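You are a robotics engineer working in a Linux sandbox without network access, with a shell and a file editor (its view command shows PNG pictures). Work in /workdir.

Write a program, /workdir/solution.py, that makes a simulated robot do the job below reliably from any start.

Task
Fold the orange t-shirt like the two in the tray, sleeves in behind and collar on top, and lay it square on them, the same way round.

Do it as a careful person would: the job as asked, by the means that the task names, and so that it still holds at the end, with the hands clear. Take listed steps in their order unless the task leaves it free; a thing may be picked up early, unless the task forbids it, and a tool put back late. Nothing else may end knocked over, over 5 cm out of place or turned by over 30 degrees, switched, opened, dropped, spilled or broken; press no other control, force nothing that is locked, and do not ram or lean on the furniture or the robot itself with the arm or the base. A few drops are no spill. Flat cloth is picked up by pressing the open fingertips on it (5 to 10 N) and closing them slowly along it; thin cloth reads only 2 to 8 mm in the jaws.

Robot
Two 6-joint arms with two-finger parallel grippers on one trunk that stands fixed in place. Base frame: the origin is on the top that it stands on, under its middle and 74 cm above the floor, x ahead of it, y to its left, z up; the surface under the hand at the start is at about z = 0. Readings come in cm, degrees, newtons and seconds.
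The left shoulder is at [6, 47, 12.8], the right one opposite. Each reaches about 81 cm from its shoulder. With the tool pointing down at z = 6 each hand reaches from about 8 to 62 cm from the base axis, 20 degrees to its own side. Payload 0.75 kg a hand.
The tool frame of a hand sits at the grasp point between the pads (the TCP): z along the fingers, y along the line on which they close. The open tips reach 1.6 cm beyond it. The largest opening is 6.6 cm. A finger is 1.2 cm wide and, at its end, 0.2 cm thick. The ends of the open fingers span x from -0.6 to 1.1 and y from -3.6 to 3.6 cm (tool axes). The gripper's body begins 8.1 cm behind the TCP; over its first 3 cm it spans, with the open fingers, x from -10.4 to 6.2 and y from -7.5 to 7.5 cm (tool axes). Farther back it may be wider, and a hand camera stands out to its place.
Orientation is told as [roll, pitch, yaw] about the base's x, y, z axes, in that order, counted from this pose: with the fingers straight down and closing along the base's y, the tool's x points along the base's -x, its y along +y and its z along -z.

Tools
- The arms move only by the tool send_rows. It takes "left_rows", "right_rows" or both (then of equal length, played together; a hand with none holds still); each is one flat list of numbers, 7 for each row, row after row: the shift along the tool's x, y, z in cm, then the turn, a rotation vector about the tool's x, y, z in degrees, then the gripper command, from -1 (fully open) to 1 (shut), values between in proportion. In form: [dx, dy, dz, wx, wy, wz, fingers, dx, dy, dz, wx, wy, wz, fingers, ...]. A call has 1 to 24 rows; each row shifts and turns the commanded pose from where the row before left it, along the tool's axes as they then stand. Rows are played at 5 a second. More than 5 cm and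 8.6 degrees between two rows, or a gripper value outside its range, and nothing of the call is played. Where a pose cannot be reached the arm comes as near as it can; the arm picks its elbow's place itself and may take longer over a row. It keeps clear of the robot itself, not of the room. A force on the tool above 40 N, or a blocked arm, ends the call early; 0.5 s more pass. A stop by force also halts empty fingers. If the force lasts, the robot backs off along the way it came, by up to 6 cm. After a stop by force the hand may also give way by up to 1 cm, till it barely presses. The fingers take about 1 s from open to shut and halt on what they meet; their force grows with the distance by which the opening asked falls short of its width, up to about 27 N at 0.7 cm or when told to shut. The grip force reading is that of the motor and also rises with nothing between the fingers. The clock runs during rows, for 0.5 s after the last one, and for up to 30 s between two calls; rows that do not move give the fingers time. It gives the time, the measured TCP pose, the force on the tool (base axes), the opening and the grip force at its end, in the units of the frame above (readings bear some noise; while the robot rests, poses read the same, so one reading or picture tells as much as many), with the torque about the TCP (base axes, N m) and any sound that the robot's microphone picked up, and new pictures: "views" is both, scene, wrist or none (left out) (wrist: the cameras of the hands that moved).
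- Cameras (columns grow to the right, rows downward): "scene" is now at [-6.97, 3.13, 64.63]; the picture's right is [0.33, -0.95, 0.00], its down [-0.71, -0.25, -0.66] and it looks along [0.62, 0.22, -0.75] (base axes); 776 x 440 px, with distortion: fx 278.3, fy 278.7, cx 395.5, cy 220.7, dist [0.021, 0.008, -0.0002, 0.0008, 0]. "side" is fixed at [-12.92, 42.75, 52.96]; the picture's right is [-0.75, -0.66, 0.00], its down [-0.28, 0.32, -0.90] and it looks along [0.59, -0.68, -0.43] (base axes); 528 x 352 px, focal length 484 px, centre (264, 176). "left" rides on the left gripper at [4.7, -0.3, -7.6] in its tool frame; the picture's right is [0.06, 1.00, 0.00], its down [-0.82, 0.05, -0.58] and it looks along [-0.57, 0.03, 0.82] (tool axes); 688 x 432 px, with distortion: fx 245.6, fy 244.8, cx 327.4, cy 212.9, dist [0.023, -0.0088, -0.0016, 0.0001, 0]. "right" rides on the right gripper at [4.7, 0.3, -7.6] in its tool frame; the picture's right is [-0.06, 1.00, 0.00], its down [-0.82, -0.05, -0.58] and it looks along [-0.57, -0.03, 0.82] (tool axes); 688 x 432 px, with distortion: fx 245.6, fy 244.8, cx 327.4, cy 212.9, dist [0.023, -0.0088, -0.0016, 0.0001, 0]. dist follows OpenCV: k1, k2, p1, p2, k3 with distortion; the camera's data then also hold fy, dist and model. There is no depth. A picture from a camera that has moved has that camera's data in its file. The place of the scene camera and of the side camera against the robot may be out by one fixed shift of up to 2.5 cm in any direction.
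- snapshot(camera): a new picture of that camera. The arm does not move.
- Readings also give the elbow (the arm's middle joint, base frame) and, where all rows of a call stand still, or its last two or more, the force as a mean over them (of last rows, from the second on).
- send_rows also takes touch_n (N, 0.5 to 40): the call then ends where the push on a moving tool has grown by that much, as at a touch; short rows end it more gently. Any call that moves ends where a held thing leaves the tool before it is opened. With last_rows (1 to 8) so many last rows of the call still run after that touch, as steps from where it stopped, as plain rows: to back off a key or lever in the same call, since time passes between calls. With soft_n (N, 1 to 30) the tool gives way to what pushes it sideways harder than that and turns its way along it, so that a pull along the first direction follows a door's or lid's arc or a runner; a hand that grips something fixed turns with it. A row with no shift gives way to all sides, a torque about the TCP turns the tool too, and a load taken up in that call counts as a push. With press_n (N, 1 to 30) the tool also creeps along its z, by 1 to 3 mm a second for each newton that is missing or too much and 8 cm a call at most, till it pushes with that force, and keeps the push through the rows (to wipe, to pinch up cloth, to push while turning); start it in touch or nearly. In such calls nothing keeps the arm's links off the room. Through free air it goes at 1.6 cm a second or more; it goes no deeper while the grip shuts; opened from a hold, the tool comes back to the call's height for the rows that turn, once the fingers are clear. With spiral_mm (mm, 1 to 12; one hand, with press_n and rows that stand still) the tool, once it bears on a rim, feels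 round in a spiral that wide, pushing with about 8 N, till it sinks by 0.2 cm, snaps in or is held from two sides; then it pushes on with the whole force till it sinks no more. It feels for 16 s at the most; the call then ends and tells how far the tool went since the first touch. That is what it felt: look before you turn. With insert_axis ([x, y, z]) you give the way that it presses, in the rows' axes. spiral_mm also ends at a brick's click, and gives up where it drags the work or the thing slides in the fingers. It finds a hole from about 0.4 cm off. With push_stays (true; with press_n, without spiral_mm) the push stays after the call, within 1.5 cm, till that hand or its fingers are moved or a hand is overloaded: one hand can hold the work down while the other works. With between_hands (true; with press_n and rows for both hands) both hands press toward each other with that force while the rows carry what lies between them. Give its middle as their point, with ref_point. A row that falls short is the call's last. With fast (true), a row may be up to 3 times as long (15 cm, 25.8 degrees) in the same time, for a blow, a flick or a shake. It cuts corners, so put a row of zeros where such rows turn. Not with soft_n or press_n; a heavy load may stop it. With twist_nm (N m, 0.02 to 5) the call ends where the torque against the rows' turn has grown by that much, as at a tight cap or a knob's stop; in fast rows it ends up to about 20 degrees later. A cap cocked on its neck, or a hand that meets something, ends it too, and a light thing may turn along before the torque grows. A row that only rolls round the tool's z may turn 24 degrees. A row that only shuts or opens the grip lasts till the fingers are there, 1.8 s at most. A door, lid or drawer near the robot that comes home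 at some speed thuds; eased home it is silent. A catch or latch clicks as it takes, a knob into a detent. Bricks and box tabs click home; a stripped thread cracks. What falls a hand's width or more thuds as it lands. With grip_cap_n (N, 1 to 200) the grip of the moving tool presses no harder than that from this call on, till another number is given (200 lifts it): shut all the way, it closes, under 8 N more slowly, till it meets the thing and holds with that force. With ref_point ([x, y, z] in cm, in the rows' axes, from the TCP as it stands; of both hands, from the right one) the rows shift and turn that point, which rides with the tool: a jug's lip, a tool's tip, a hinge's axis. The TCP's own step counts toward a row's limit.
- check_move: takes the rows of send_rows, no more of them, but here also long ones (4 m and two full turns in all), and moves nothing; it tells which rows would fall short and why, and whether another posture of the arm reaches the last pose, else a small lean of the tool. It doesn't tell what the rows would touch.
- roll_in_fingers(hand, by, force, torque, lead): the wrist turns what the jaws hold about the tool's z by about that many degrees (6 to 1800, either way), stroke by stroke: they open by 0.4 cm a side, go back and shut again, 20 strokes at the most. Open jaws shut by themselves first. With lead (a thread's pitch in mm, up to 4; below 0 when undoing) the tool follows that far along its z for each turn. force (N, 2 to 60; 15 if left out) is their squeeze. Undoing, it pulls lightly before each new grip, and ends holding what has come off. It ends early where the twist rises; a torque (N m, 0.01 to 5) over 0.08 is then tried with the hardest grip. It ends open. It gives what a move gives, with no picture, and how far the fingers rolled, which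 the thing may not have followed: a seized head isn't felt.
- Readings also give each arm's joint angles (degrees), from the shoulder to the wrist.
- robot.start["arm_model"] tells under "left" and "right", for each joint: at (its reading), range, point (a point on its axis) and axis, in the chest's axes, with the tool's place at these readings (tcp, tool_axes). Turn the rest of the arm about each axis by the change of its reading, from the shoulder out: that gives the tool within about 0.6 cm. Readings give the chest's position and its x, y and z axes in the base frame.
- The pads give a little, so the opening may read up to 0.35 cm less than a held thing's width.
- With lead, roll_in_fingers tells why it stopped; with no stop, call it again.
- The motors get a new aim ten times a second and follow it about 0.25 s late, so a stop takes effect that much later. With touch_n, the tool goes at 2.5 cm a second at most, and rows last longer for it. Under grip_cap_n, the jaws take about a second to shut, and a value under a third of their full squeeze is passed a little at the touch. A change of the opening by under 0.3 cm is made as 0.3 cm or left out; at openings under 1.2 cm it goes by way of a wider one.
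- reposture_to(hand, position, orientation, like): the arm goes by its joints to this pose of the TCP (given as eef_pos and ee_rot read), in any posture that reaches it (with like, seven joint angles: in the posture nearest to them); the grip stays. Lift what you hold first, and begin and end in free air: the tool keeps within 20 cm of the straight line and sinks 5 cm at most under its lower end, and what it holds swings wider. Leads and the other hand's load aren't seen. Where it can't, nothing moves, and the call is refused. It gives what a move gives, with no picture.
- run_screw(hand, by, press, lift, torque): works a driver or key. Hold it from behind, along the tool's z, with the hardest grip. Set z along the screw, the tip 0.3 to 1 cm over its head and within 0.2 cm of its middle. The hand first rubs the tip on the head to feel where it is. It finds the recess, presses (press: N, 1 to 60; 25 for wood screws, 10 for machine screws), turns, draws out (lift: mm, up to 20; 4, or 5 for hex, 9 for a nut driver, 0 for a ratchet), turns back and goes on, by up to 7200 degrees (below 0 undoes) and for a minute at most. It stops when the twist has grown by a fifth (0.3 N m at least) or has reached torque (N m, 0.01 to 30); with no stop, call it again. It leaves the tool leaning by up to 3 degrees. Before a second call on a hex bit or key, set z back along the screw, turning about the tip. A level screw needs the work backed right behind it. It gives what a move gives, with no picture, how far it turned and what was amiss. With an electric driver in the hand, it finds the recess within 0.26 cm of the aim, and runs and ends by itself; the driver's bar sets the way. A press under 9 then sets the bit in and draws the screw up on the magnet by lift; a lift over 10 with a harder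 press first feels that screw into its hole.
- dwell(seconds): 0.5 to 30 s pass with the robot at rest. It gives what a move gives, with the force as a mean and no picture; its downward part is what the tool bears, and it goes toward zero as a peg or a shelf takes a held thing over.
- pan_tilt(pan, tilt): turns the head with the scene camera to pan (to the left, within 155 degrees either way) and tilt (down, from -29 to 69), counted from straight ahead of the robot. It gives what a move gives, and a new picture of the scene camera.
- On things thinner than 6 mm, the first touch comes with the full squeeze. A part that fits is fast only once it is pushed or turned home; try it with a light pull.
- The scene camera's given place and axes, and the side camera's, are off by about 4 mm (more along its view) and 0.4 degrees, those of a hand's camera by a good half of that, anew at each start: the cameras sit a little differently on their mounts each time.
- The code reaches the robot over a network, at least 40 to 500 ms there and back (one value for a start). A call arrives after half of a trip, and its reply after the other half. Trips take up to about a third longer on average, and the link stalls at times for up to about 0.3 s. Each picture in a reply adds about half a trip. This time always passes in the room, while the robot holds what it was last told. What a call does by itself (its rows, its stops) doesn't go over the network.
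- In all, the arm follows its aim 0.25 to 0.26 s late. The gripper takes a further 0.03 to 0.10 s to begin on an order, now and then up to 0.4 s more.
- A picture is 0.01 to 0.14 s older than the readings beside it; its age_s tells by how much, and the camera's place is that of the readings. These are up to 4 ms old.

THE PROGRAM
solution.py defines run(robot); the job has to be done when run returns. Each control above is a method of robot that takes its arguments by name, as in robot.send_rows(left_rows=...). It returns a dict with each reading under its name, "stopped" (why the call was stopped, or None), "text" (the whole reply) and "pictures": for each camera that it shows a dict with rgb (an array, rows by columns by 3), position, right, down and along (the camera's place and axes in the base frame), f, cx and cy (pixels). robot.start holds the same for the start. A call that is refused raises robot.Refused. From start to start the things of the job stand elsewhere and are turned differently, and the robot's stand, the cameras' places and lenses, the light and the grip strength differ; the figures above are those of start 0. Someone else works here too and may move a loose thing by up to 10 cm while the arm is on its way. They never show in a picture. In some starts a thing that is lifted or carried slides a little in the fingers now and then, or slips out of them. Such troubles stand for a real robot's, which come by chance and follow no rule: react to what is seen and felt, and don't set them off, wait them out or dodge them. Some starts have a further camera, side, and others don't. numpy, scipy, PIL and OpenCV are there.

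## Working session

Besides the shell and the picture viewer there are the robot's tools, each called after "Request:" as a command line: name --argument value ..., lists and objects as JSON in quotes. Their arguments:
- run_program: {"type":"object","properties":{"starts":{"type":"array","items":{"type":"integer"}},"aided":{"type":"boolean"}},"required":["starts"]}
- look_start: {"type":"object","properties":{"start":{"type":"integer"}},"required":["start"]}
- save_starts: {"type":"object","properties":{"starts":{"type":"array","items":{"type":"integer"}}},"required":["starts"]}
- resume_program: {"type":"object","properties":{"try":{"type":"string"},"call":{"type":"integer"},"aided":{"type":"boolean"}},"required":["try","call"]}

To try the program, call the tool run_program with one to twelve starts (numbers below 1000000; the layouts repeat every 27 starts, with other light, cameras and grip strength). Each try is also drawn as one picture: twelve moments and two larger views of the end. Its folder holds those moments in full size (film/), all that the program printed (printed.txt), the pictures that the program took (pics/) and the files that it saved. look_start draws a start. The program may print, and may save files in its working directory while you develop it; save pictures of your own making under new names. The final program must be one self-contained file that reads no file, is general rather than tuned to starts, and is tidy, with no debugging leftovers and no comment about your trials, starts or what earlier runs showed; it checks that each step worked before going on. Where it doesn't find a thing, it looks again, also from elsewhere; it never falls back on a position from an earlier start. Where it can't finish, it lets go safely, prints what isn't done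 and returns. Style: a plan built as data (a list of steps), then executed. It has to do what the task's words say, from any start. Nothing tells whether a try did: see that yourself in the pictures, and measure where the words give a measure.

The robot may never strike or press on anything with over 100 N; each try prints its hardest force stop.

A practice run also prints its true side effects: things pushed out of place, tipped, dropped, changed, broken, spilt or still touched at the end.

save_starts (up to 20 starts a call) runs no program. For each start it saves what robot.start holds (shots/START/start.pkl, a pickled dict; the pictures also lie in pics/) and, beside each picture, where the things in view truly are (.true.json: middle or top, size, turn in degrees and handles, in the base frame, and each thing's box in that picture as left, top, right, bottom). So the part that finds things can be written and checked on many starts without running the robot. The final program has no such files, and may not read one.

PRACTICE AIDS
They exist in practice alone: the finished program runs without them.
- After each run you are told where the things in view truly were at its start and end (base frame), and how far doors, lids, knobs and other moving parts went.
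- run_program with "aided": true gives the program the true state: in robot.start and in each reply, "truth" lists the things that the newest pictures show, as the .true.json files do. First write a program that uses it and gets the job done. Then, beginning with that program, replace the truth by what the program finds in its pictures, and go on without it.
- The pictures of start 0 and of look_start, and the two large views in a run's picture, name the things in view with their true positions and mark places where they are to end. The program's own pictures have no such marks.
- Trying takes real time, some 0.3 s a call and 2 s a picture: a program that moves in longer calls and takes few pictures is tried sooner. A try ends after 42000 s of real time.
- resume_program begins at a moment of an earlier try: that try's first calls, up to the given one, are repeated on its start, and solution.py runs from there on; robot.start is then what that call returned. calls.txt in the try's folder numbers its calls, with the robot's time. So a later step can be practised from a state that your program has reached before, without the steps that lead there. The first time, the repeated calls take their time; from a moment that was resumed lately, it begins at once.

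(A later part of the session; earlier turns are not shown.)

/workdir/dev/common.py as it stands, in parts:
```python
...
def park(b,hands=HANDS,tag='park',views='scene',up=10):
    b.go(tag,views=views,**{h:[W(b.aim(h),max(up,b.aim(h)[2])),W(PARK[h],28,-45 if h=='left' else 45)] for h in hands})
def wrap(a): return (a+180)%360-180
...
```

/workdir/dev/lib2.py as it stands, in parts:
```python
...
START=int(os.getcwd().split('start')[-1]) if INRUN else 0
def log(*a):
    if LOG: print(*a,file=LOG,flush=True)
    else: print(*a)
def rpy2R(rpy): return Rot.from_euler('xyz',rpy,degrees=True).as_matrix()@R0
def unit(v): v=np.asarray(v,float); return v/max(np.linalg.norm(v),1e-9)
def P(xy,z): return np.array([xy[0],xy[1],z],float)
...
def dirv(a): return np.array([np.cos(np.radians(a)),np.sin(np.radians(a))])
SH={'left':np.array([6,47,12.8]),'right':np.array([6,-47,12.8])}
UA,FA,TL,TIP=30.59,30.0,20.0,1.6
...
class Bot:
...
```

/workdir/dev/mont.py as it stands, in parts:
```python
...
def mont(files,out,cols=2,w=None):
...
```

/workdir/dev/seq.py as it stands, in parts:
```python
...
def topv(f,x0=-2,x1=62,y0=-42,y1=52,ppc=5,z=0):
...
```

```bash
cd /workdir; cat dev/e6.py; cat dev/e8.py; cat dev/e9.py; cat tmp/ik.py
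```

```text
PARK={'left':(20,33),'right':(20,-38)}
def park(b,hands=HANDS,tag='park',views='scene',up=10):
    b.go(tag,views=views,**{h:[W(b.aim(h),max(up,b.aim(h)[2])),W(PARK[h],28,-45 if h=='left' else 45)] for h in hands})
def wrap(a): return (a+180)%360-180
def held(b,hands=HANDS): return all(b.last[h+'_gripper_width']>0.05 for h in hands)
def diagonal(b):
    m=np.array(b.shirt['centre']); X=26
    b.go('above',right=[W(m,15,30,gcmd(4.5)),W(m,4.2,30)],left=W([22,30],30,-45))
    b.go('shut',right=1)
    b.go('hang',right=[W(m,20),W([X,6],46,60)])
    low=min(b.corners()[:,2].min(),b.shirt['neck'][2]); L=min(44,46-low)
    b.go('trail',right=[W([X,8],L+1),W([X,-22],L-12)],step=3.5)
    c=b.corners(); k=np.argmax(c[:2,1]-c[:2,2]); tip=c[k]; log('tip',tip,k)
    b.pinch({'left':(tip[:2]+[0,-0.5],-90)},lean=24)
    b.go('open',right=-0.5)
    b.go('hang',left=[W(tip,20),W([X,-4],53)],right=W([22,-34],30,60))
    L=49
    b.go('trail',left=[W([X,-8],L+1),W([X,20],L-11)],step=3.5,views='scene')
    c=b.corners(); n=np.array(b.shirt['neck']); j=2+np.argmax(-c[2:,1]-c[2:,2]); tip=c[j] if c[j,1]<n[1]+1 else n; log('tip',tip,j)
    b.pinch({'right':(tip[:2]+[0,1.0],90)},lean=24)
    d=L-2
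    b.go('lift',right=[W(tip,15),W([44,-6-d/2],33,60)],left=[W([X,20],L-10),W([44,-6+d/2],33,-60)])
    b.go('lay',right=W([14,-6-d/2],1.5),left=W([14,-6+d/2],1.5),step=3.5)
    b.go('open',left=0,right=0)
    park(b,tag='diag')
    return k
def pair(b,pl,pr,width=4.0,lean=0):
    """pinch two points, closing across the line between them; returns the yaws for a pair along y"""
    e=unit(pl-pr); n=np.array([-e[1],e[0]]); turn=wrap(90-ang(e))
    y={'left':-90-turn,'right':90-turn}
    b.pinch({'left':(pl,y['left']),'right':(pr,y['right'])},width=width,lean={'left':lean*e,'right':-lean*e})
    return turn
def carry(b,tag,keys,span,**kw):
    """keys: (mid, heading of right->left, z, lean vector, outward lean)"""
    out={h:[] for h in HANDS}
    for m,a,z,ln,ol in keys:
        e=dirv(a)
        for h,sg in (('left',1),('right',-1)):
            out[h].append(W(np.asarray(m)+sg*e*span/2,z,a-90-sg*90,lean=np.asarray(ln)+sg*ol*e))
    b.go(tag,**out,**kw)
O=np.zeros(2)
def swing(m0,a0,z0,m1,a1,z1,ol=0):
    return [(m0+(np.asarray(m1)-m0)*t,a0+wrap(a1-a0)*t,z0+(z1-z0)*t,O,ol) for t in (0,1/3,2/3,1)]
def spread(b,c0,c1,span,H,tag,first):
    pl,pr=(c0,c1) if c0[1]>c1[1] else (c1,c0)
    pair(b,pl,pr)
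    m=(pl+pr)/2; a=ang(pl-pr); a=90+wrap(a-90)
    carry(b,'lift',[(m,a,15,O,0)],min(span,np.linalg.norm(pl-pr)+1)) if False else None
    front_far=(pl is c0)==(first==0)
    if front_far or tag!='flat':
        carry(b,'hang',swing(m,a,15,[40,-6],90,H)+[([55 if H>45 else 48,-6],90,H-1,O,0)],span,views='scene')
        carry(b,'lay',[([11,-6],90,3,O,0),([8,-6],90,1.0,np.array([-10,0]),0)],span,step=3.5)
    else:
        carry(b,'hang',swing(m,a,15,[25,-6],90,H)+[([12,-6],90,H-1,O,0)],span,views='scene')
        carry(b,'lay',[([13,-6],90,43,O,0),([50,-6],90,4,O,0),([53,-6],90,1.0,O,0)],span,step=3.5)
    b.go('open',left=gcmd(3),right=gcmd(3))
    park(b,tag=tag)
def frame(b):
    c=b.corners()[:,:2]; n=np.array(b.shirt['neck'][:2]); v=unit(c[:2].mean(0)-n)
    return n-2*v,dirv(ang(v)+90),v
def run(robot):
    b=Bot(robot); V=VARIANTS[START]; log(V)
    b.head(0,60)
    k=diagonal(b)
    c=b.corners()[:,:2]; sl=c[3-k]
    if sl[0]>c[1-k][0]+1 and np.linalg.norm(sl-c[k])<36:
        e=unit(sl-c[k]); spread(b,c[k]+1.5*e,sl-1.8*e,31,42,'mid',k); c=b.corners()[:,:2]
    e=unit(c[1]-c[0]); n=np.array([-e[1],e[0]]); n*=np.sign(n@(np.array(b.shirt['centre'][:2])-c[0]))
    if np.linalg.norm(c[1]-c[0])<20: return
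    spread(b,c[0]+1.5*e+1.0*n,c[1]-1.5*e+1.0*n,28,51,'flat',0)
    if b.shirt['lies_open']<0.65: return
    # side folds
    o,u,v=frame(b); c=b.corners()[:,:2]; hem=c[:2].mean(0); u=u*np.sign(u[1])
    sg=V['side']
    S=o+sg*V['uf']*u+(2.3+V['inset'])*v; Hm=hem+sg*V['uf']*u-V['inset']*v
    near,far=(S,Hm) if S[0]<Hm[0] else (Hm,S)
    pair(b,near,far,width=V['width'])
    span=np.linalg.norm(S-Hm)+0.3; m=(S+Hm)/2; a=ang(near-far)%360
    d=np.array([-1.,0])*sg; M=np.array([30.,-6]); B=M+9.5*d; h=V['h']
    carry(b,'hang',swing(m,a,12,B-17*d,90,h+18),span,views='scene')
    b.snap('left','hang')
    carry(b,'layB',[(B+V['over']*d,90,h,O,0)],span,step=3.0,views='scene')
    tl=-d*V['tilt']
    carry(b,'layA',[(B-9*d,90,h-7,tl/2,0),(B-18.5*d,90,1.8,tl,0)],span,step=3.0,views='scene')
    b.go('open',left=gcmd(2.2),right=gcmd(2.2))
    carry(b,'out',[(B-21*d,90,3,tl,0),(B-22*d,90,10,tl/2,0)],span)
    park(b,tag='strip')
    # half fold
    n=np.array(b.shirt['neck'][:2]); sy=np.sign(n[1]+6); y=n[1]-sy*20.5
    x=n[0]; log('mid',x,y)
    near,far=np.array([x-7.3,y]),np.array([x+7.3,y])
    pl,pr=(near,far) if sy<0 else (far,near)
    pair(b,pl,pr,width=V['width']+0.5,lean=24)
    a=180 if sy<0 else 0; span=15
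    carry(b,'hang',swing((pl+pr)/2,a,10,[x,y],a,24,24)[::3]+swing(np.array([x,y]),a,24,[20,-2],90,24,24)[1:],span,views='scene')
    b.snap('left','hang')
    tl=np.array([V['tilt'],0])
    carry(b,'lay',[([21,-2],90,21,O,24),([41,-2],90,2.5,tl,24)],span,step=3.0)
    b.go('open',left=gcmd(2.5),right=gcmd(2.5))
    carry(b,'out',[([44,-2],90,4,tl,24),([44,-2],90,11,O,24)],span)
    park(b,tag='packet')
    g=b.truth['folded green t-shirt']; c=np.array(g['centre'][:2]); a=dirv(g['yaw']-90); turn=wrap(ang(a))
    n=np.array(b.shirt['neck'][:2]); X=np.array([1.,0]); Y=np.array([0,1.]); al=np.array([-a[1],a[0]])
    if V['carry']=='fold':
        p=n+18.5*X; b.pinch({'left':(p,-90)},width=5)
        b.go('lift',left=[W(p-10*X,12),W(p-12*X,29)],views='scene')
        b.go('carry',left=[W(c-11*a,29,-90+turn)],hold=2,views='scene')
        b.go('lay',left=[W(c-10*a,25),W(c+10*a,6.5,lean=25*a)],step=2.5); e=a
    elif V['carry']=='collar':
        p=n+1.0*X; b.pinch({'left':(p,-90)},width=5)
        b.go('lift',left=[W(p+10*X,12),W(p+12*X,27)],views='scene')
        b.go('carry',left=[W(c+11*a,27,-90+turn)],hold=2,views='scene')
        b.go('lay',left=[W(c+10*a,23),W(c-8*a,6.5,lean=-25*a)],step=2.5); e=-a
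    else:
        p=n+9.5*X+8*Y; b.pinch({'left':(p,0)},width=5)
        b.go('lift',left=[W(p-9*Y,11),W(p-10*Y,26)],views='scene')
        b.go('carry',left=[W(c-9*al,26,turn)],hold=2,views='scene')
        b.go('lay',left=[W(c-8*al,22),W(c+8.5*al,6.5,lean=25*al)],step=2.5); e=al
    b.go('open',left=gcmd(3.0))
    b.go('up',left=[W(b.aim('left')[:2]+2*e,12),W(c+[0,-5],24,0,lean=0)],views='wrist')
    b.go('end',left=W([22,10],30,-45),views='scene')
VARIANTS={}
for i,s in enumerate([1,6,12,16,19,27,28,33,34,36,24,25]):
    VARIANTS[s]=dict(side=(1,-1)[i%2],uf=9.0,inset=(1.8,1.2,2.4)[i%3],width=(4,3)[i//2%2],h=(16,17.5)[i//3%2],over=0,tilt=(40,0,25)[i//4%3],carry=('fold','collar','side','fold')[i%4])
def tray_move(b,c1,yaw1,side=-1):
    t=b.truth['ironing tray']; c0=np.array(t['centre'][:2]); y0=t['yaw']; l=dirv(y0)
    p=c0+side*11.6*l; yaw=y0-90
    b.go('rim',left=[W(b.aim('left'),max(12,b.aim('left')[2])),W(p,10,yaw,gcmd(2.6)),W(p,3),W(p,-0.1)])
    b.go('shut',left=1)
    path=[W(c0+(np.asarray(c1)-c0)*s+side*11.6*dirv(y0+(yaw1-y0)*s),0.3,yaw+(yaw1-y0)*s) for s in np.arange(1,7)/6]
    b.go('tray',left=path,step=2.5)
    b.go('open',left=gcmd(2.4))
    b.go('up',left=W(b.aim('left'),12))
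    log(b.truth['ironing tray'],b.truth['folded green t-shirt'])
def run(robot):
    b=Bot(robot); resumed(b)
    c=b.corners()[:,:2]; hem=c[:2].mean(0); v=np.array([-1.,0.03]); u=np.array([0.03,1.])
    m=np.array([27.5,-8.8]); u=dirv(84)
    pair(b,m+13.3*u,m-13.3*u,width=4)
    if not held(b): return
    span=27
    carry(b,'hang',[(m,90,10,O,0),([42,-17],90,25,O,0)],span,views='scene')
    tl=np.array([-35.,0])
    carry(b,'lay',[([40,-17],90,21,O,0),([20,-17],90,1.8,tl,0)],span,step=3.0)
    b.go('open',left=gcmd(2.2),right=gcmd(2.2))
    carry(b,'out',[([17,-17],90,3,tl,0),([17,-17],90,10,tl,0)],span)
    park(b,tag='half')
    tray_move(b,[31,19],-15)
    park(b,tag='tray')
def run(robot):
    b=Bot(robot); resumed(b); FLIP['left']=180
    pl,pr=np.array([35.7,-8.0]),np.array([20.3,-8.0])
    pair(b,pl,pr,width=6.4,lean=24,press=18)
    if not held(b): return
    g=b.truth['folded green t-shirt']; c=np.array(g['centre'][:2]); n=dirv(g['yaw']); a=dirv(g['yaw']-90); A=g['yaw']+90
    span=15.6; m=c+1.4*a; Z=4.6; h=15.5
    carry(b,'hang',swing((pl+pr)/2,0,8,[30,-12],0,32,24)[::3]+swing(np.array([30,-12]),0,32,m-6*n,A,Z+33,24)[1:],span,views='scene',hold=3)
    b.snap('left','hang')
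    carry(b,'layB',[(m-6*n,A,Z+31,O,24),(m+9.5*n,A,Z+h,O,24)],span,step=2.5,views='both')
    tl=-35*n
    carry(b,'layA',[(m+0.5*n,A,Z+h-7,tl/2,24),(m-7*n,A,Z+2.2,tl,24)],span,step=2.5,views='scene')
    b.go('open',left=gcmd(2.4),right=gcmd(2.4))
    carry(b,'out',[(m-11*n,A,Z+3.2,tl,24),(m-12*n,A,Z+10,tl/2,24)],span)
    b.go('look',right=W(PARK['right'],28,45),left=W(c+[0,0],22,-90,-1,lean=0),views='wrist')
    b.go('end',left=W([12,25],30,-45),views='scene'); b.snap('side','end')
import pickle,glob,numpy as np,sys
sys.path.insert(0,'dev')
from lib2 import *
st=pickle.load(open('shots/0/start.pkl','rb'))
print(st['arm_model']['left'])
def ik(h,tcp,R):
    z=R[:,2]; w=tcp-TL*z-SH[h]; d=np.linalg.norm(w); r=np.hypot(*w[:2])
    a=np.arctan2(w[2],r)+np.arccos(np.clip((UA**2+d*d-FA**2)/(2*UA*d),-1,1))
    rad=np.array([w[0]/r,w[1]/r,0]); e=UA*(np.cos(a)*rad+np.sin(a)*UP); f=(w-e)/FA
    side=np.cross(UP,rad); ax=unit(np.cross(f,z))
    j4=np.degrees(np.arctan2(np.cross(side,ax)@f,side@ax)); j5=np.degrees(np.arccos(f@z))
    j6=np.degrees(np.arctan2(np.cross(ax,R[:,1])@z,ax@R[:,1]))
    return np.round([ang(rad),np.degrees(a),np.degrees(np.arccos(f@e/UA)),j4,j5,j6],1)
rec=pickle.load(open('runs/017_start19/rec.pkl','rb'))
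for k,t,r in rec[::2]:
    for h in HANDS:
        if h+'_eef_pos' in r: print(t,h,r[h+'_joint angles'],ik(h,np.array(r[h+'_eef_pos']),rpy2R(r[h+'_ee_rot'])))
```

```bash
cd /workdir; cat dev/cam.py dev/seq.py dev/mont.py dev/lg.py dev/fake.py; ls runs/015_start19 runs/019_start19; python3 dev/mont.py tmp/m.png 3 640 runs/011_start19/v001_head_scene.png runs/011_start19/v010_trail_scene.png runs/011_start19/v016_diag_scene.png runs/011_start19/v022_flat_scene.png runs/011_start19/v031_strip_scene.png runs/011_start19/v039_packet_scene.png runs/015_start19/v0*tray_scene.png runs/020_start19/v008_hang_scene.png runs/020_start19/v015_end_scene.png
```

```text
import numpy as np, cv2, json, pickle
def loadpic(path):
    p=json.load(open(path[:-4]+'.json')); p={k:(np.array(v) if isinstance(v,list) else v) for k,v in p.items()}
    p['rgb']=cv2.imread(path)[:,:,::-1].copy(); return p
def project(pic,X):
    X=np.asarray(X,float)-pic['position']
    z=X@pic['along']; z=np.where(z>1e-3,z,1e-3)
    x=X@pic['right']/z; y=X@pic['down']/z
    k1,k2,p1,p2,k3=pic.get('dist',np.zeros(5)); r2=x*x+y*y; f=1+r2*(k1+r2*(k2+r2*k3))
    return np.stack([pic['cx']+pic['f']*(x*f+2*p1*x*y+p2*(r2+2*x*x)),pic['cy']+pic.get('fy',pic['f'])*(y*f+p1*(r2+2*y*y)+2*p2*x*y)],-1)
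def topdown(pic,x0=-40,x1=70,y0=-70,y1=70,res=0.25,z=0,img=None):
    xs=np.arange(x1,x0,-res); ys=np.arange(y1,y0,-res)
    X=np.stack(np.broadcast_arrays(xs[:,None],ys[None,:],z),-1)
    uv=project(pic,X).astype(np.float32)
    return cv2.remap(pic['rgb'] if img is None else img,uv[...,0],uv[...,1],cv2.INTER_CUBIC)
import sys,glob,cv2,numpy as np,os,json
sys.path.insert(0,'/workdir/dev')
from mont import mont
def topv(f,x0=-2,x1=62,y0=-42,y1=52,ppc=5,z=0):
    im=cv2.imread(f); c=json.load(open(f[:-4]+'.json'))
    xs=np.arange(x1,x0,-1/ppc); ys=np.arange(y1,y0,-1/ppc)
    Y,X=np.meshgrid(ys,xs); Pw=np.stack([X,Y,0*X+z],-1)-np.array(c['position'])
    a=Pw@np.array(c['along']); u=Pw@np.array(c['right'])/a; v=Pw@np.array(c['down'])/a
    d=c.get('dist',[0]*5); r2=u*u+v*v; k=1+d[0]*r2+d[1]*r2*r2
    uu=u*k+2*d[2]*u*v+d[3]*(r2+2*u*u); vv=v*k+d[2]*(r2+2*v*v)+2*d[3]*u*v
    o=cv2.remap(im,(uu*c['f']+c['cx']).astype(np.float32),(vv*c.get('fy',c['f'])+c['cy']).astype(np.float32),cv2.INTER_CUBIC)
    t=os.path.basename(os.path.dirname(f))[4:]+' '+os.path.basename(f)[1:-10]
    cv2.putText(o,t,(4,14),0,0.45,(0,0,0),3);cv2.putText(o,t,(4,14),0,0.45,(0,255,255),1)
    return o
if __name__=='__main__':
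    mont([topv(f) for f in sys.argv[3:]],sys.argv[1],int(sys.argv[2]))
import sys,cv2,numpy as np,os
def mont(files,out,cols=2,w=None):
    ims=[cv2.imread(f) if isinstance(f,str) else f for f in files]
    W=w or max(i.shape[1] for i in ims)
    ims=[cv2.resize(i,(W,int(round(i.shape[0]*W/i.shape[1]))),interpolation=cv2.INTER_AREA if W<i.shape[1] else cv2.INTER_CUBIC) for i in ims]
    H=max(i.shape[0] for i in ims)
    rows=(len(ims)+cols-1)//cols
    c=np.zeros((rows*H,cols*W,3),np.uint8)
    for k,(i,f) in enumerate(zip(ims,files)):
        y,x=k//cols*H,k%cols*W
        c[y:y+i.shape[0],x:x+W]=i
        if isinstance(f,str):
            cv2.putText(c,os.path.basename(f)[:-4],(x+4,y+16),0,0.55,(0,0,0),3);cv2.putText(c,os.path.basename(f)[:-4],(x+4,y+16),0,0.55,(0,255,255),1)
    cv2.imwrite(out,c)
if __name__=='__main__':
    mont(sys.argv[4:],sys.argv[1],int(sys.argv[2]),int(sys.argv[3]))
import sys,re
# compact view of a dev log: one line per call
for f in sys.argv[1:]:
    out=[]
    for l in open(f):
        l=l.rstrip()
        m=re.match(r'\s+([lr]) \[(.*?)\] \[.*?\] cmd \[(.*?)\] F \[(.*?)\] w (.*)',l)
        if m: out[-1]+=f" |{m[1]} {','.join(m[2].split())} Fz{m[4].split(',')[2]} w{m[5]}"
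        elif 'truth' in l[:12]: last=l
        else: out.append(re.sub(r' wall=\d+','',l)[:160].strip())
    print('\n'.join(out)); print(last)
# kinematic stand-in used only to catch programming errors before a real run
import numpy as np, pickle, json, sys, os
from scipy.spatial.transform import Rotation as Rot
R0=np.diag([-1.,1,-1])
class Fake:
    class Refused(Exception): pass
    def __init__(s,i,script):
        s.start=pickle.load(open(f'/workdir/shots/{i}/start.pkl','rb')); s.truth=json.load(open(f'/workdir/shots/{i}/pics/000_scene.true.json'))['things']
        s.start['truth']=s.truth; s.t=0; s.script=script; s.n=0
        s.p={h:(np.array(s.start[h+'_eef_pos']),Rot.from_euler('xyz',s.start[h+'_ee_rot'],degrees=True).as_matrix()@R0) for h in('left','right')}
    def out(s,cam=None):
        s.n+=1; s.t+=0.8; r=dict(s.start); r['pictures']={cam:s.start['pictures'][cam]} if cam else {}; r['time_s']=round(s.t,1)
        for h,(p,R) in s.p.items(): r[h+'_eef_pos']=list(p); r[h+'_ee_rot']=list(np.round(Rot.from_matrix(R@R0).as_euler('xyz',degrees=True),1))
        s.script(s); return r
    def send_rows(s,**k):
        for h in s.p:
            if h+'_rows' in k:
                rows=np.reshape(k[h+'_rows'],(-1,7)); assert len(rows)<=24; n=len(rows)
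                for x in rows:
                    p,R=s.p[h]; assert np.linalg.norm(x[:3])<=5 and np.linalg.norm(x[3:6])<=8.6,x
                    s.p[h]=(p+R@x[:3],R@Rot.from_rotvec(x[3:6],degrees=True).as_matrix())
        s.t+=n*0.2; return s.out()
    def snapshot(s,camera): return s.out(camera)
    def pan_tilt(s,pan,tilt): return s.out('scene')
runs/015_start19:
calls.txt
film.png
log.txt
printed.txt
rec.pkl
solution.py
v005_hang_scene.json
v005_hang_scene.png
v009_half_scene.json
v009_half_scene.png
v015_tray_scene.json
v015_tray_scene.png

runs/019_start19:
calls.txt
film.png
log.txt
printed.txt
rec.pkl
solution.py
```

View /workdir/tmp/m.png

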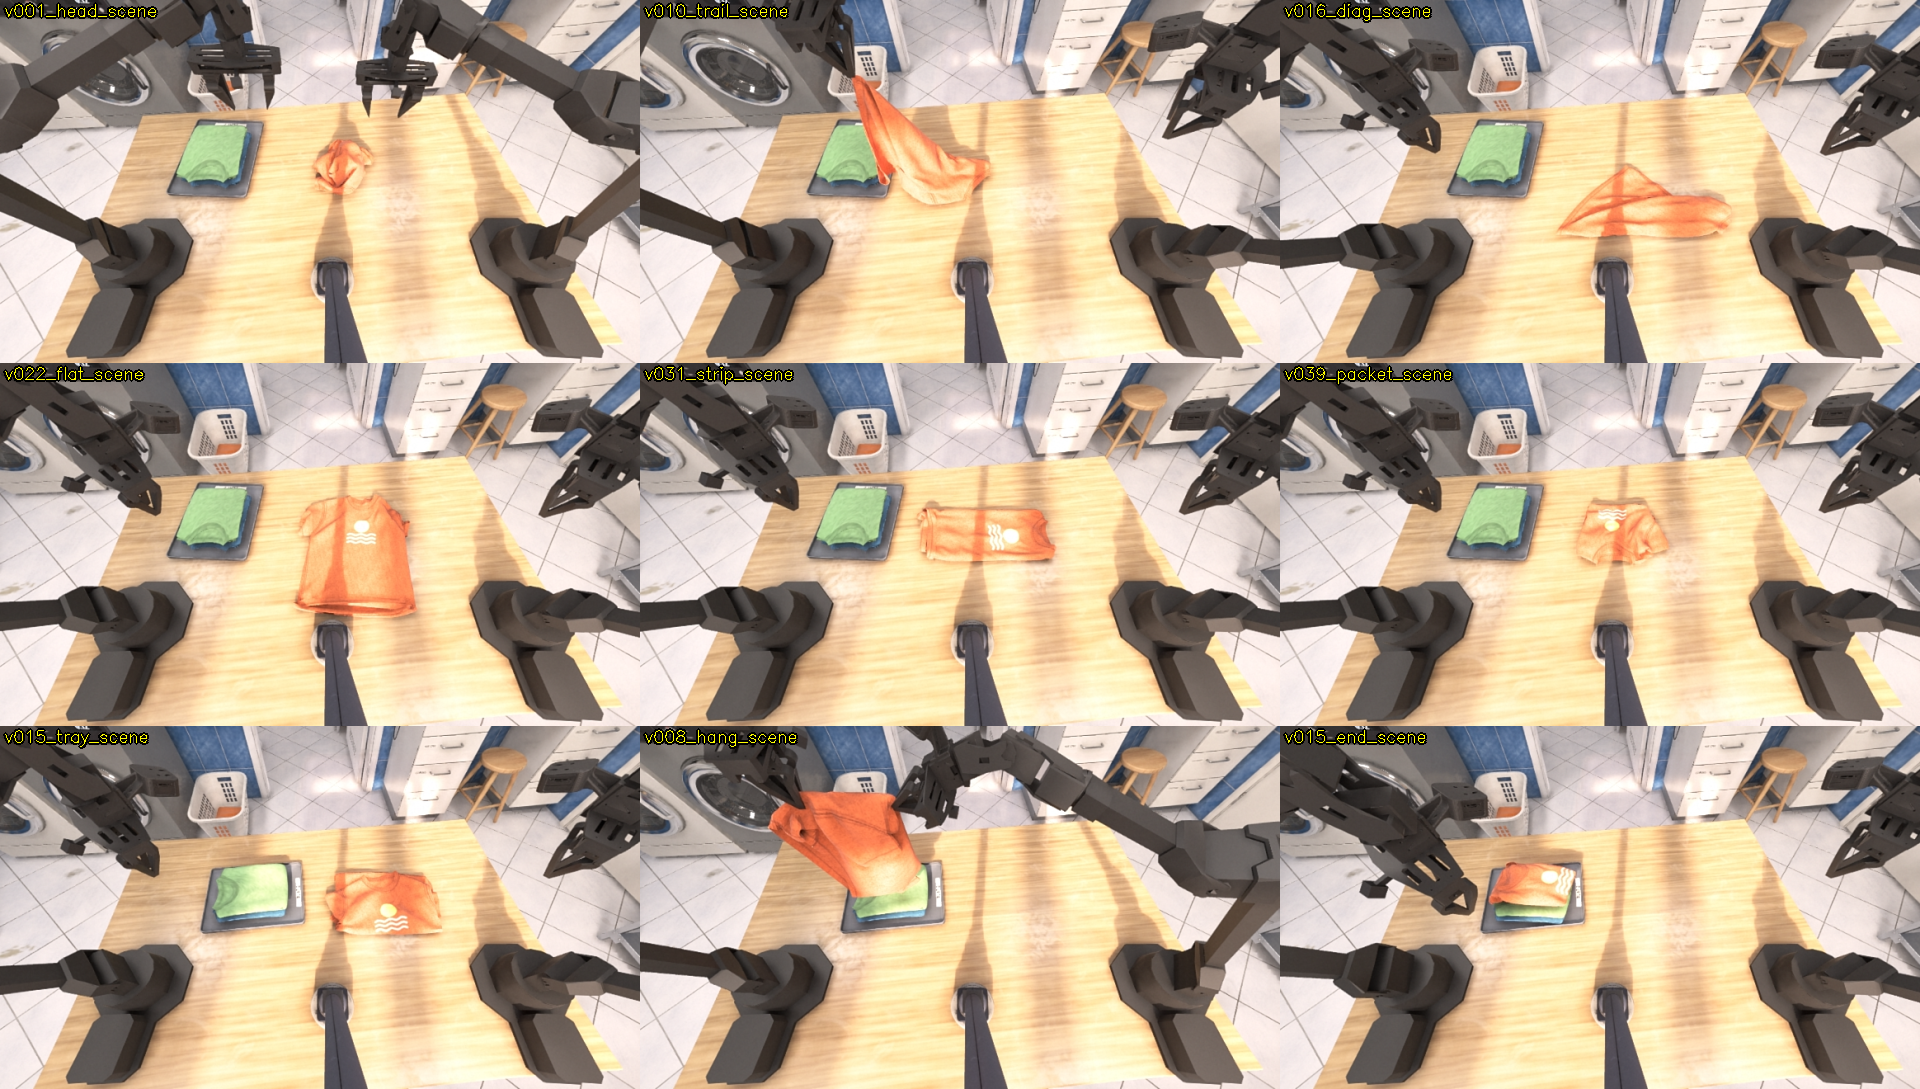

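```bash
cd /workdir; ls runs/010_start1 runs/009_start1 | grep png | tr '\n' ' '; cat > tmp/a.py <<'E'
import sys,glob; sys.path.insert(0,'dev')
from seq import *
fs=sorted(glob.glob('runs/01[01]_*/v*_diag_scene.png'))
mont([topv(f,6,50,-36,24,6.5) for f in fs],'tmp/m.png',5)
E
python3 tmp/a.py
```

```text
film.png film.png v001_head_scene.png v005_trail_scene.png v010_trail_scene.png v016_diag_scene.png 
```

View /workdir/tmp/m.png

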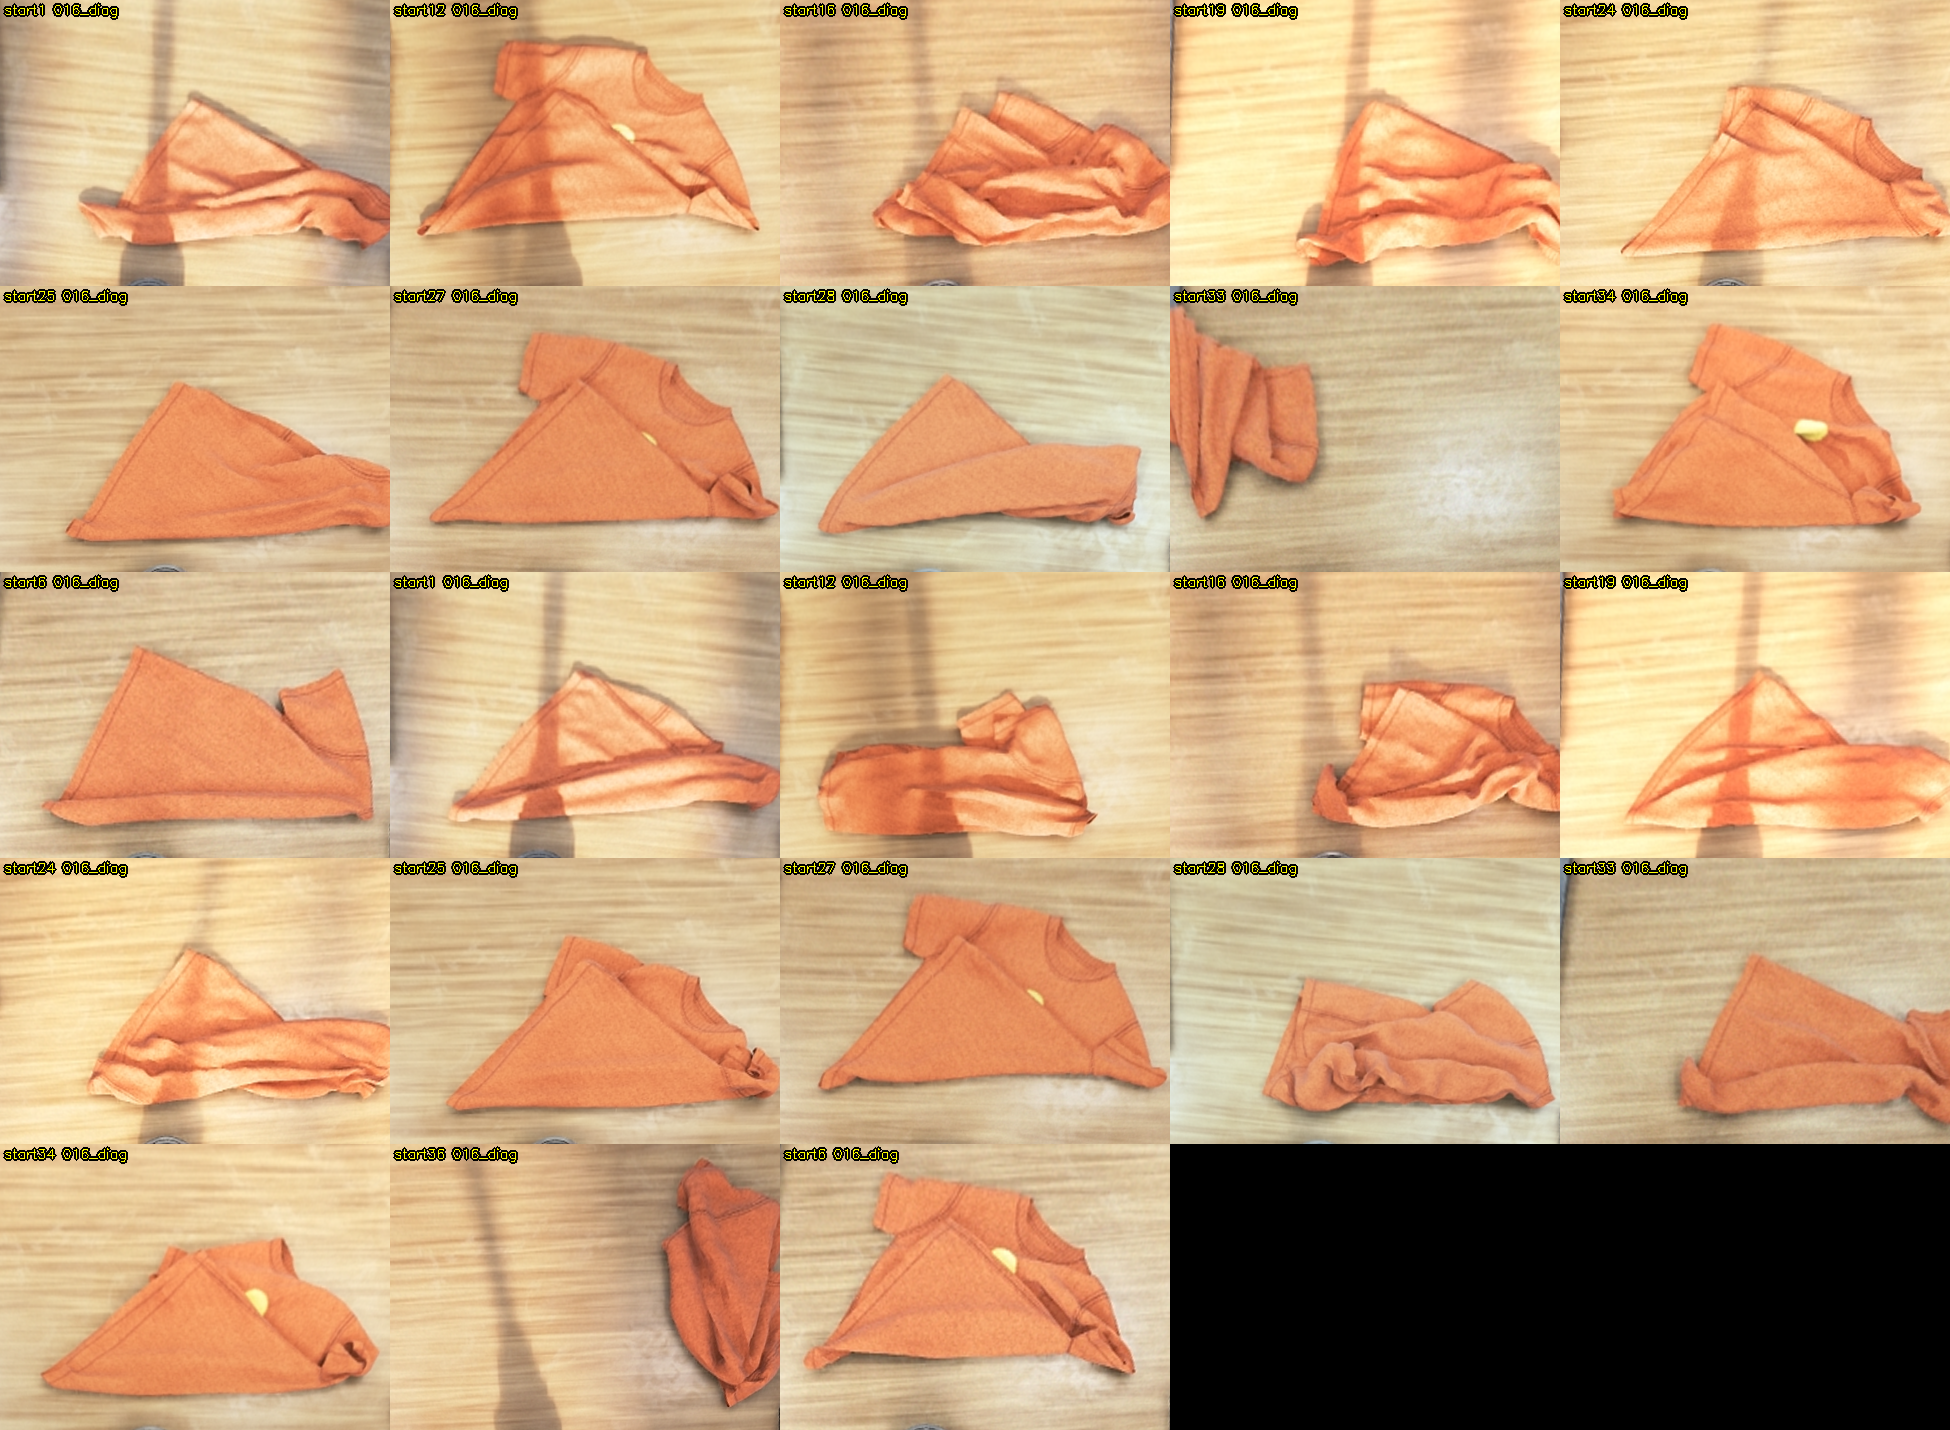

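```bash
cd /workdir; python3 dev/mont.py tmp/m.png 3 640 runs/020_start19/v010_layB_scene.png runs/020_start19/v014_look_left.png runs/020_start19/v016_end_side.png shots/3/pics/000_scene.png shots/13/pics/000_scene.png shots/26/pics/000_scene.png; ls shots/3 shots/3/pics; grep -h -i "near\|blocked" runs/01[6-9]*/log.txt runs/020*/log.txt | cut -c1-500 | head; ls runs/003_start26 runs/004_start3 runs/006_start0
```

```text
shots/3:
pics
start.pkl

shots/3/pics:
000_left.json
000_left.png
000_left.true.json
000_right.json
000_right.png
000_right.true.json
000_scene.json
000_scene.png
000_scene.true.json
000_side.json
000_side.png
000_side.true.json
1 [above] t=104.2 wall=4 stopped in row 18 (left hand): the arm was blocked (hand on the other arm); the commanded pose is now the measured one ['left hand out of reach, approached as far as the arm can: row 17 (row 17: the arm would meet the other arm; short by 2.2 cm and 7.0 degrees)', 'right hand out of reach, approached as far as the arm can: row 17 (row 17: the arm would meet the other arm; short by 1.0 cm and 1.0 degrees)']
4 [press] t=104.8 wall=4 stopped in row 1 (left hand): the arm was blocked (arm near the other arm); the commanded pose is now the measured one ['left hand out of reach, approached as far as the arm can: row 1 (row 1: the arm would meet the other arm; short by 3.3 cm and 0.0 degrees)', 'right hand out of reach, approached as far as the arm can: row 1 (row 1: the arm would meet the other arm; short by 3.1 cm and 0.0 degrees)']
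1 [above] t=102.4 wall=2 stopped in row 12 (left hand): the arm was blocked (arm near the other arm); the commanded pose is now the measured one 
runs/003_start26:
pics

runs/004_start3:
pics

runs/006_start0:
calls.txt
film.png
printed.txt
solution.py
```

View /workdir/tmp/m.png

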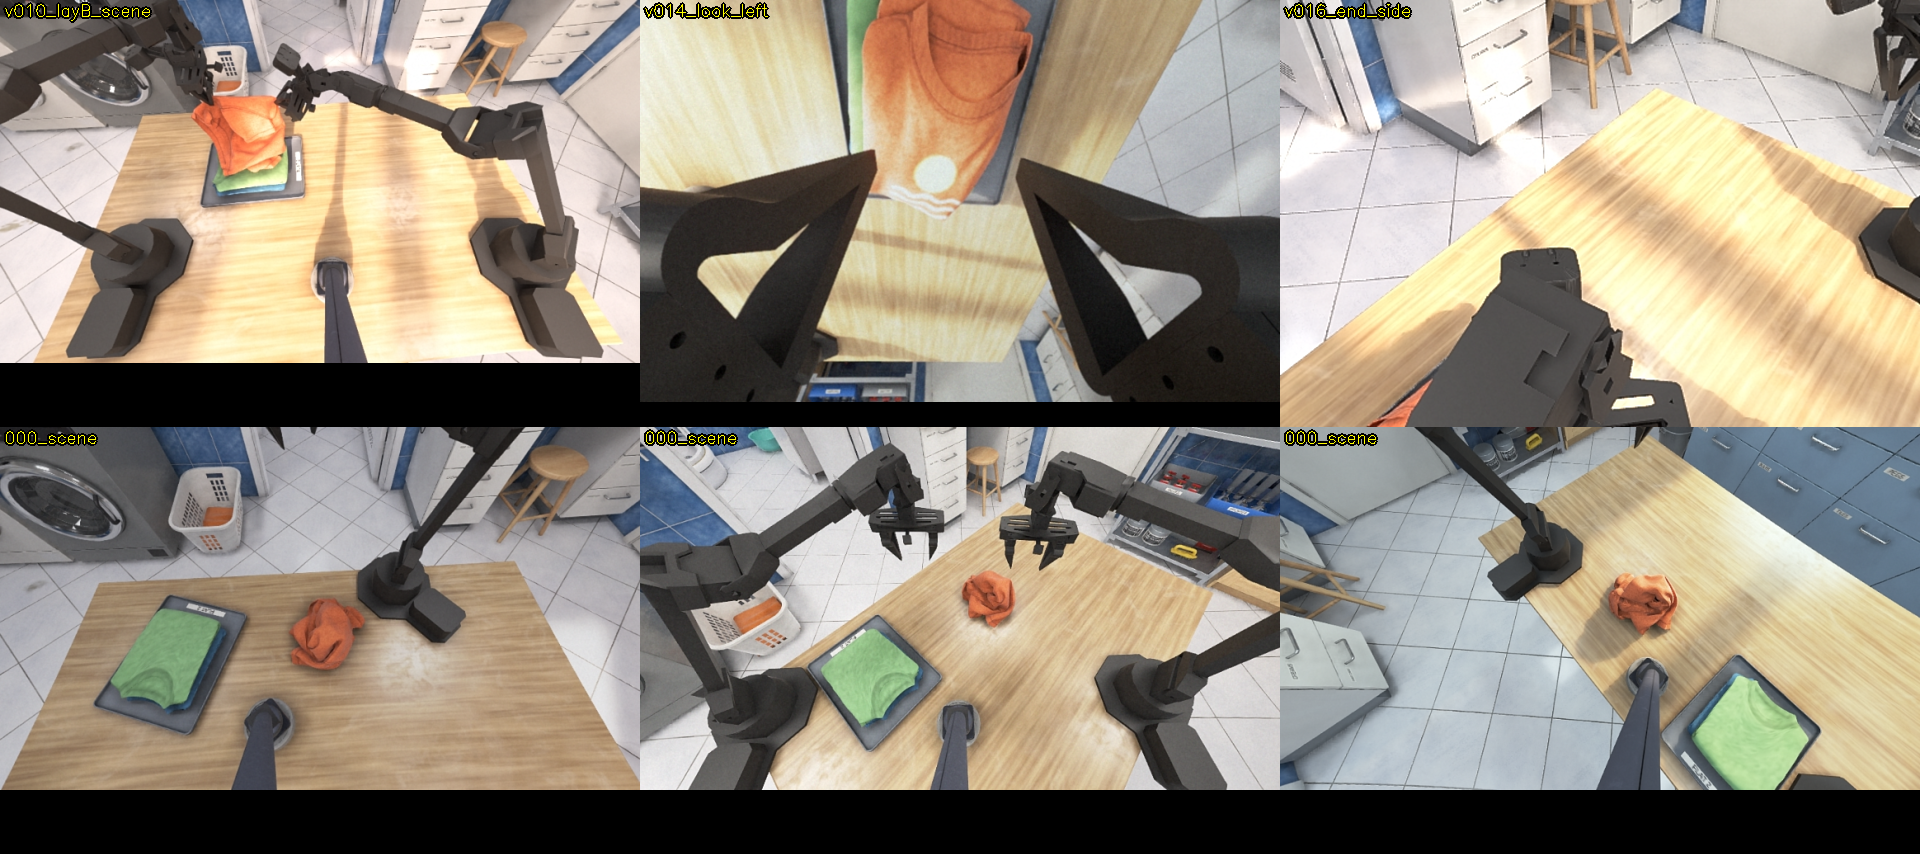

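```bash
cd /workdir; python3 - <<'E'
import pickle
st=pickle.load(open('shots/0/start.pkl','rb'))
for h in ('left','right'):
    m=st['arm_model'][h]
    for k,v in m.items():
        if isinstance(v,list) and isinstance(v[0],dict):
            for j in v: print(j)
        else: print(k,v)
print([k for k in st])
E
head -5 runs/006_start*/calls.txt | cut -c1-150
cat > dev/e11.py <<'E'
def ikj(h,tip,R):
    z=R[:,2]; w=tip-(TL+TIP)*z-SH[h]; d=np.linalg.norm(w); r=np.hypot(*w[:2])
    a=np.arctan2(w[2],r)+np.arccos(np.clip((UA**2+d*d-FA**2)/(2*UA*d),-1,1))
    rad=np.array([w[0]/r,w[1]/r,0]); e=UA*(np.cos(a)*rad+np.sin(a)*UP); f=(w-e)/FA
    side=np.cross(UP,rad); ax=unit(np.cross(f,z))
    j4=np.degrees(np.arctan2(np.cross(side,ax)@f,side@ax)); j5=np.degrees(np.arccos(np.clip(f@z,-1,1)))
    j6=np.degrees(np.arctan2(np.cross(ax,R[:,1])@z,ax@R[:,1]))
    return d<58 and 20<j5<118 and abs(j4)<120 and abs(j6)<160 and a>0.22
def run(robot):
    b=Bot(robot); rng=np.random.default_rng(START); out=[]; jobs=[]
    while len(jobs)<170:
        if len(jobs)<110:
            m=np.array([rng.uniform(28,38),rng.uniform(-12,12),rng.uniform(12,28)]); a=rng.uniform(-10,190); e=P(dirv(a),0); poses={}
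            for h,sg in (('left',1),('right',-1)):
                yaw=wrap(a+rng.choice([0,180])+rng.uniform(-25,25)*rng.choice([1,1,3.6])+sg*50)-sg*50
                rp=[rng.uniform(-35,35),-rng.uniform(-5,40)*-np.sign(dirv(yaw)@e[:2]*sg)]
                poses[h]=[(np.array([32,sg*24,25.]),rpy2R([0,0,0])),(np.array([32,sg*24,25.]),rpy2R([0,0,yaw/2])),(np.array([32,sg*24,25.]),rpy2R([0,0,yaw]))]+[(m+sg*e*s/2,rpy2R(rp+[yaw])) for s in np.arange(33,2,-1.5)]
        else:
            h=rng.choice(HANDS); sg=1 if h=='left' else -1; a=sg*rng.uniform(-40,90); z=rng.uniform(3,55); yaw=rng.uniform(-160,160)-sg*70; rp=[rng.uniform(-45,45),rng.uniform(-80,30)]
            poses={h:[(np.array([32,sg*24,25.]),rpy2R([0,0,yaw/2])),(np.array([32,sg*24,25.]),rpy2R([0,0,yaw]))]+[(P(dirv(a)*s,z),rpy2R(rp+[yaw])) for s in np.arange(26,0,-1.2)]}
        if all(ikj(h,*p) for h in poses for p in poses[h][::3]+poses[h][-1:]+poses[h][2:3]): jobs.append(poses)
    park(b,views=None)
    for poses in jobs:
        a={}
        for h,pa in poses.items():
            p,R=b.cmd[h]; rows=[]
            for q,Q in pa:
                q=q-TIP*Q[:,2]; rows+=list(R.T@(q-p))+list(Rot.from_matrix(R.T@Q).as_rotvec(degrees=True))+[-1]; p,R=q,Q
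            a[h+'_rows']=[float(x) for x in rows]
        try: r=robot.check_move(**a); out.append((poses,{k:v for k,v in r.items() if k!='pictures'}))
        except robot.Refused as e: log('refused',e)
        pickle.dump(out,open('probe.pkl','wb'))
E
cat dev/lib2.py dev/common.py dev/e11.py > solution.py
```

```text
at [51.75, 16.89, 0.01, 64.58, -0.01, 99.25, 51.65]
range [[-175.0, 175.0], [-104.0, 70.0], [0.0, 0.0], [2.0, 178.0], [-175.0, 175.0], [-105.0, 126.0], [-175.0, 175.0]]
point [[6.0, 47.0, -4.8], [6.0, 47.0, 0.0], [6.0, 47.0, 0.0], [14.92, 35.68, 26.98], [27.17, 20.15, 29.95], [33.29, 12.38, 31.43], [33.21, 12.48, 20.96]]
axis [[0.0, 0.0, -1.0], [0.7853, 0.6191, 0.0], [0.0, 0.0, 0.0], [0.7853, 0.6191, 0.0], [-0.6122, 0.7766, -0.1484], [0.7853, 0.6191, 0.0001], [0.0076, -0.0098, 0.9999]]
slides [False, False, False, False, False, False, False]
tcp [33.14, 12.58, 11.46]
tool_axes [[-1.0, 0.0009, 0.0068], [0.001, 1.0, 0.0098], [-0.0068, 0.0098, -0.9999]]
at [50.32, 8.21, 0.0, 76.91, 0.03, 95.68, 50.26]
range [[-175.0, 175.0], [-104.0, 70.0], [0.0, 0.0], [2.0, 178.0], [-175.0, 175.0], [-105.0, 126.0], [-175.0, 175.0]]
point [[6.0, -47.0, -4.8], [6.0, -47.0, 0.0], [6.0, -47.0, 0.0], [12.5, -39.17, 28.85], [25.22, -23.83, 30.55], [31.58, -16.16, 31.4], [31.49, -16.27, 20.93]]
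axis [[0.0, 0.0, 1.0], [-0.7696, 0.6385, 0.0], [0.0, 0.0, 0.0], [-0.7696, 0.6385, 0.0], [0.6362, 0.7668, 0.0851], [-0.7696, 0.6385, 0.0005], [-0.0093, -0.0105, -0.9999]]
slides [False, False, False, False, False, False, False]
tcp [31.41, -16.37, 11.43]
tool_axes [[-1.0, -0.0002, 0.0085], [-0.0003, 0.9999, -0.0105], [-0.0085, -0.0105, -0.9999]]
['stopped', 'text', 'time_s', 'left_eef_pos', 'left_ee_rot', 'left_wrist_force', 'left_torque', 'left_gripper_width', 'left_grasp_force', 'left_joint angles', 'left_elbow', 'right_eef_pos', 'right_ee_rot', 'right_wrist_force', 'right_torque', 'right_gripper_width', 'right_grasp_force', 'right_joint angles', 'right_elbow', 'chest position', 'chest axes', 'head pan, tilt', 'pictures', 'arm_model']
==> runs/006_start0/calls.txt <==
1 1.3 s send_rows
2 3.0 s send_rows
3 4.7 s send_rows
4 6.4 s send_rows
5 8.0 s send_rows

==> runs/006_start1/calls.txt <==
1 1.2 s send_rows
2 2.6 s send_rows
3 4.0 s send_rows
4 5.3 s send_rows
5 6.7 s send_rows

==> runs/006_start4/calls.txt <==
1 1.4 s send_rows
2 2.9 s send_rows
3 4.3 s send_rows
4 5.7 s send_rows
5 7.2 s send_rows

==> runs/006_start5/calls.txt <==
1 1.5 s send_rows
2 3.0 s send_rows
3 4.6 s send_rows
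4 6.0 s send_rows
5 7.4 s send_rows

==> runs/006_start6/calls.txt <==
1 1.4 s send_rows
2 3.0 s send_rows
3 4.5 s send_rows
4 6.0 s send_rows
5 7.4 s send_rows

==> runs/006_start7/calls.txt <==
1 1.9 s send_rows
2 3.4 s send_rows
3 4.8 s send_rows
4 6.2 s send_rows
5 7.6 s send_rows
```

Request:
run_program --starts '[0,19]' --aided true

```text
start 0: the program ran to its end; ended at 71 s after 171 calls; force stops 0; side effects: none; picture: runs/021_start0/film.png
truly, at the start (base frame, cm): orange t-shirt middle [31.6, -2.0, 3.4], its own corners (two of the hem, then the upper outer ends) [[34.9, 1.8, 0.1], [32.6, -4.4, 0.1], [31.4, -11.4, 0.1], [30.4, 5.8, 0.1]], the middle of its top edge [31.8, -5.3, 6.2], 18% lying open; folded green t-shirt middle [35.6, 38.9, 3.5], turned 86.0 degrees; folded blue t-shirt middle [34.6, 38.9, 1.4], turned 84.0 degrees; ironing tray middle [36.3, 38.4, 0.7], turned 85.0 degrees
truly, at the end (base frame, cm): orange t-shirt middle [31.6, -2.0, 3.4], its own corners (two of the hem, then the upper outer ends) [[34.9, 1.8, 0.1], [32.6, -4.4, 0.1], [31.4, -11.4, 0.1], [30.4, 5.8, 0.1]], the middle of its top edge [31.8, -5.3, 6.2], 18% lying open; folded green t-shirt middle [35.6, 38.9, 3.5], turned 86.0 degrees; folded blue t-shirt middle [34.6, 38.9, 1.4], turned 84.0 degrees; ironing tray middle [36.3, 38.4, 0.7], turned 85.0 degrees

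start 19: the program ran to its end; ended at 37 s after 171 calls; force stops 0; side effects: none; picture: runs/021_start19/film.png
truly, at the start (base frame, cm): orange t-shirt middle [32.4, -3.8, 3.4], its own corners (two of the hem, then the upper outer ends) [[33.3, 1.2, 0.1], [34.5, -5.4, 0.1], [37.0, -12.0, 0.1], [27.3, 2.3, 0.1]], the middle of its top edge [34.2, -6.6, 6.2], 18% lying open; folded green t-shirt middle [37.4, 36.4, 3.5], turned 89.0 degrees; folded blue t-shirt middle [36.3, 36.7, 1.4], turned 86.0 degrees; ironing tray middle [38.0, 35.9, 0.7], turned 88.0 degrees
truly, at the end (base frame, cm): orange t-shirt middle [32.4, -3.8, 3.4], its own corners (two of the hem, then the upper outer ends) [[33.3, 1.2, 0.1], [34.5, -5.4, 0.1], [37.0, -12.0, 0.1], [27.3, 2.3, 0.1]], the middle of its top edge [34.2, -6.6, 6.2], 18% lying open; folded green t-shirt middle [37.4, 36.4, 3.5], turned 89.0 degrees; folded blue t-shirt middle [36.3, 36.7, 1.4], turned 86.0 degrees; ironing tray middle [38.0, 35.9, 0.7], turned 88.0 degrees
```

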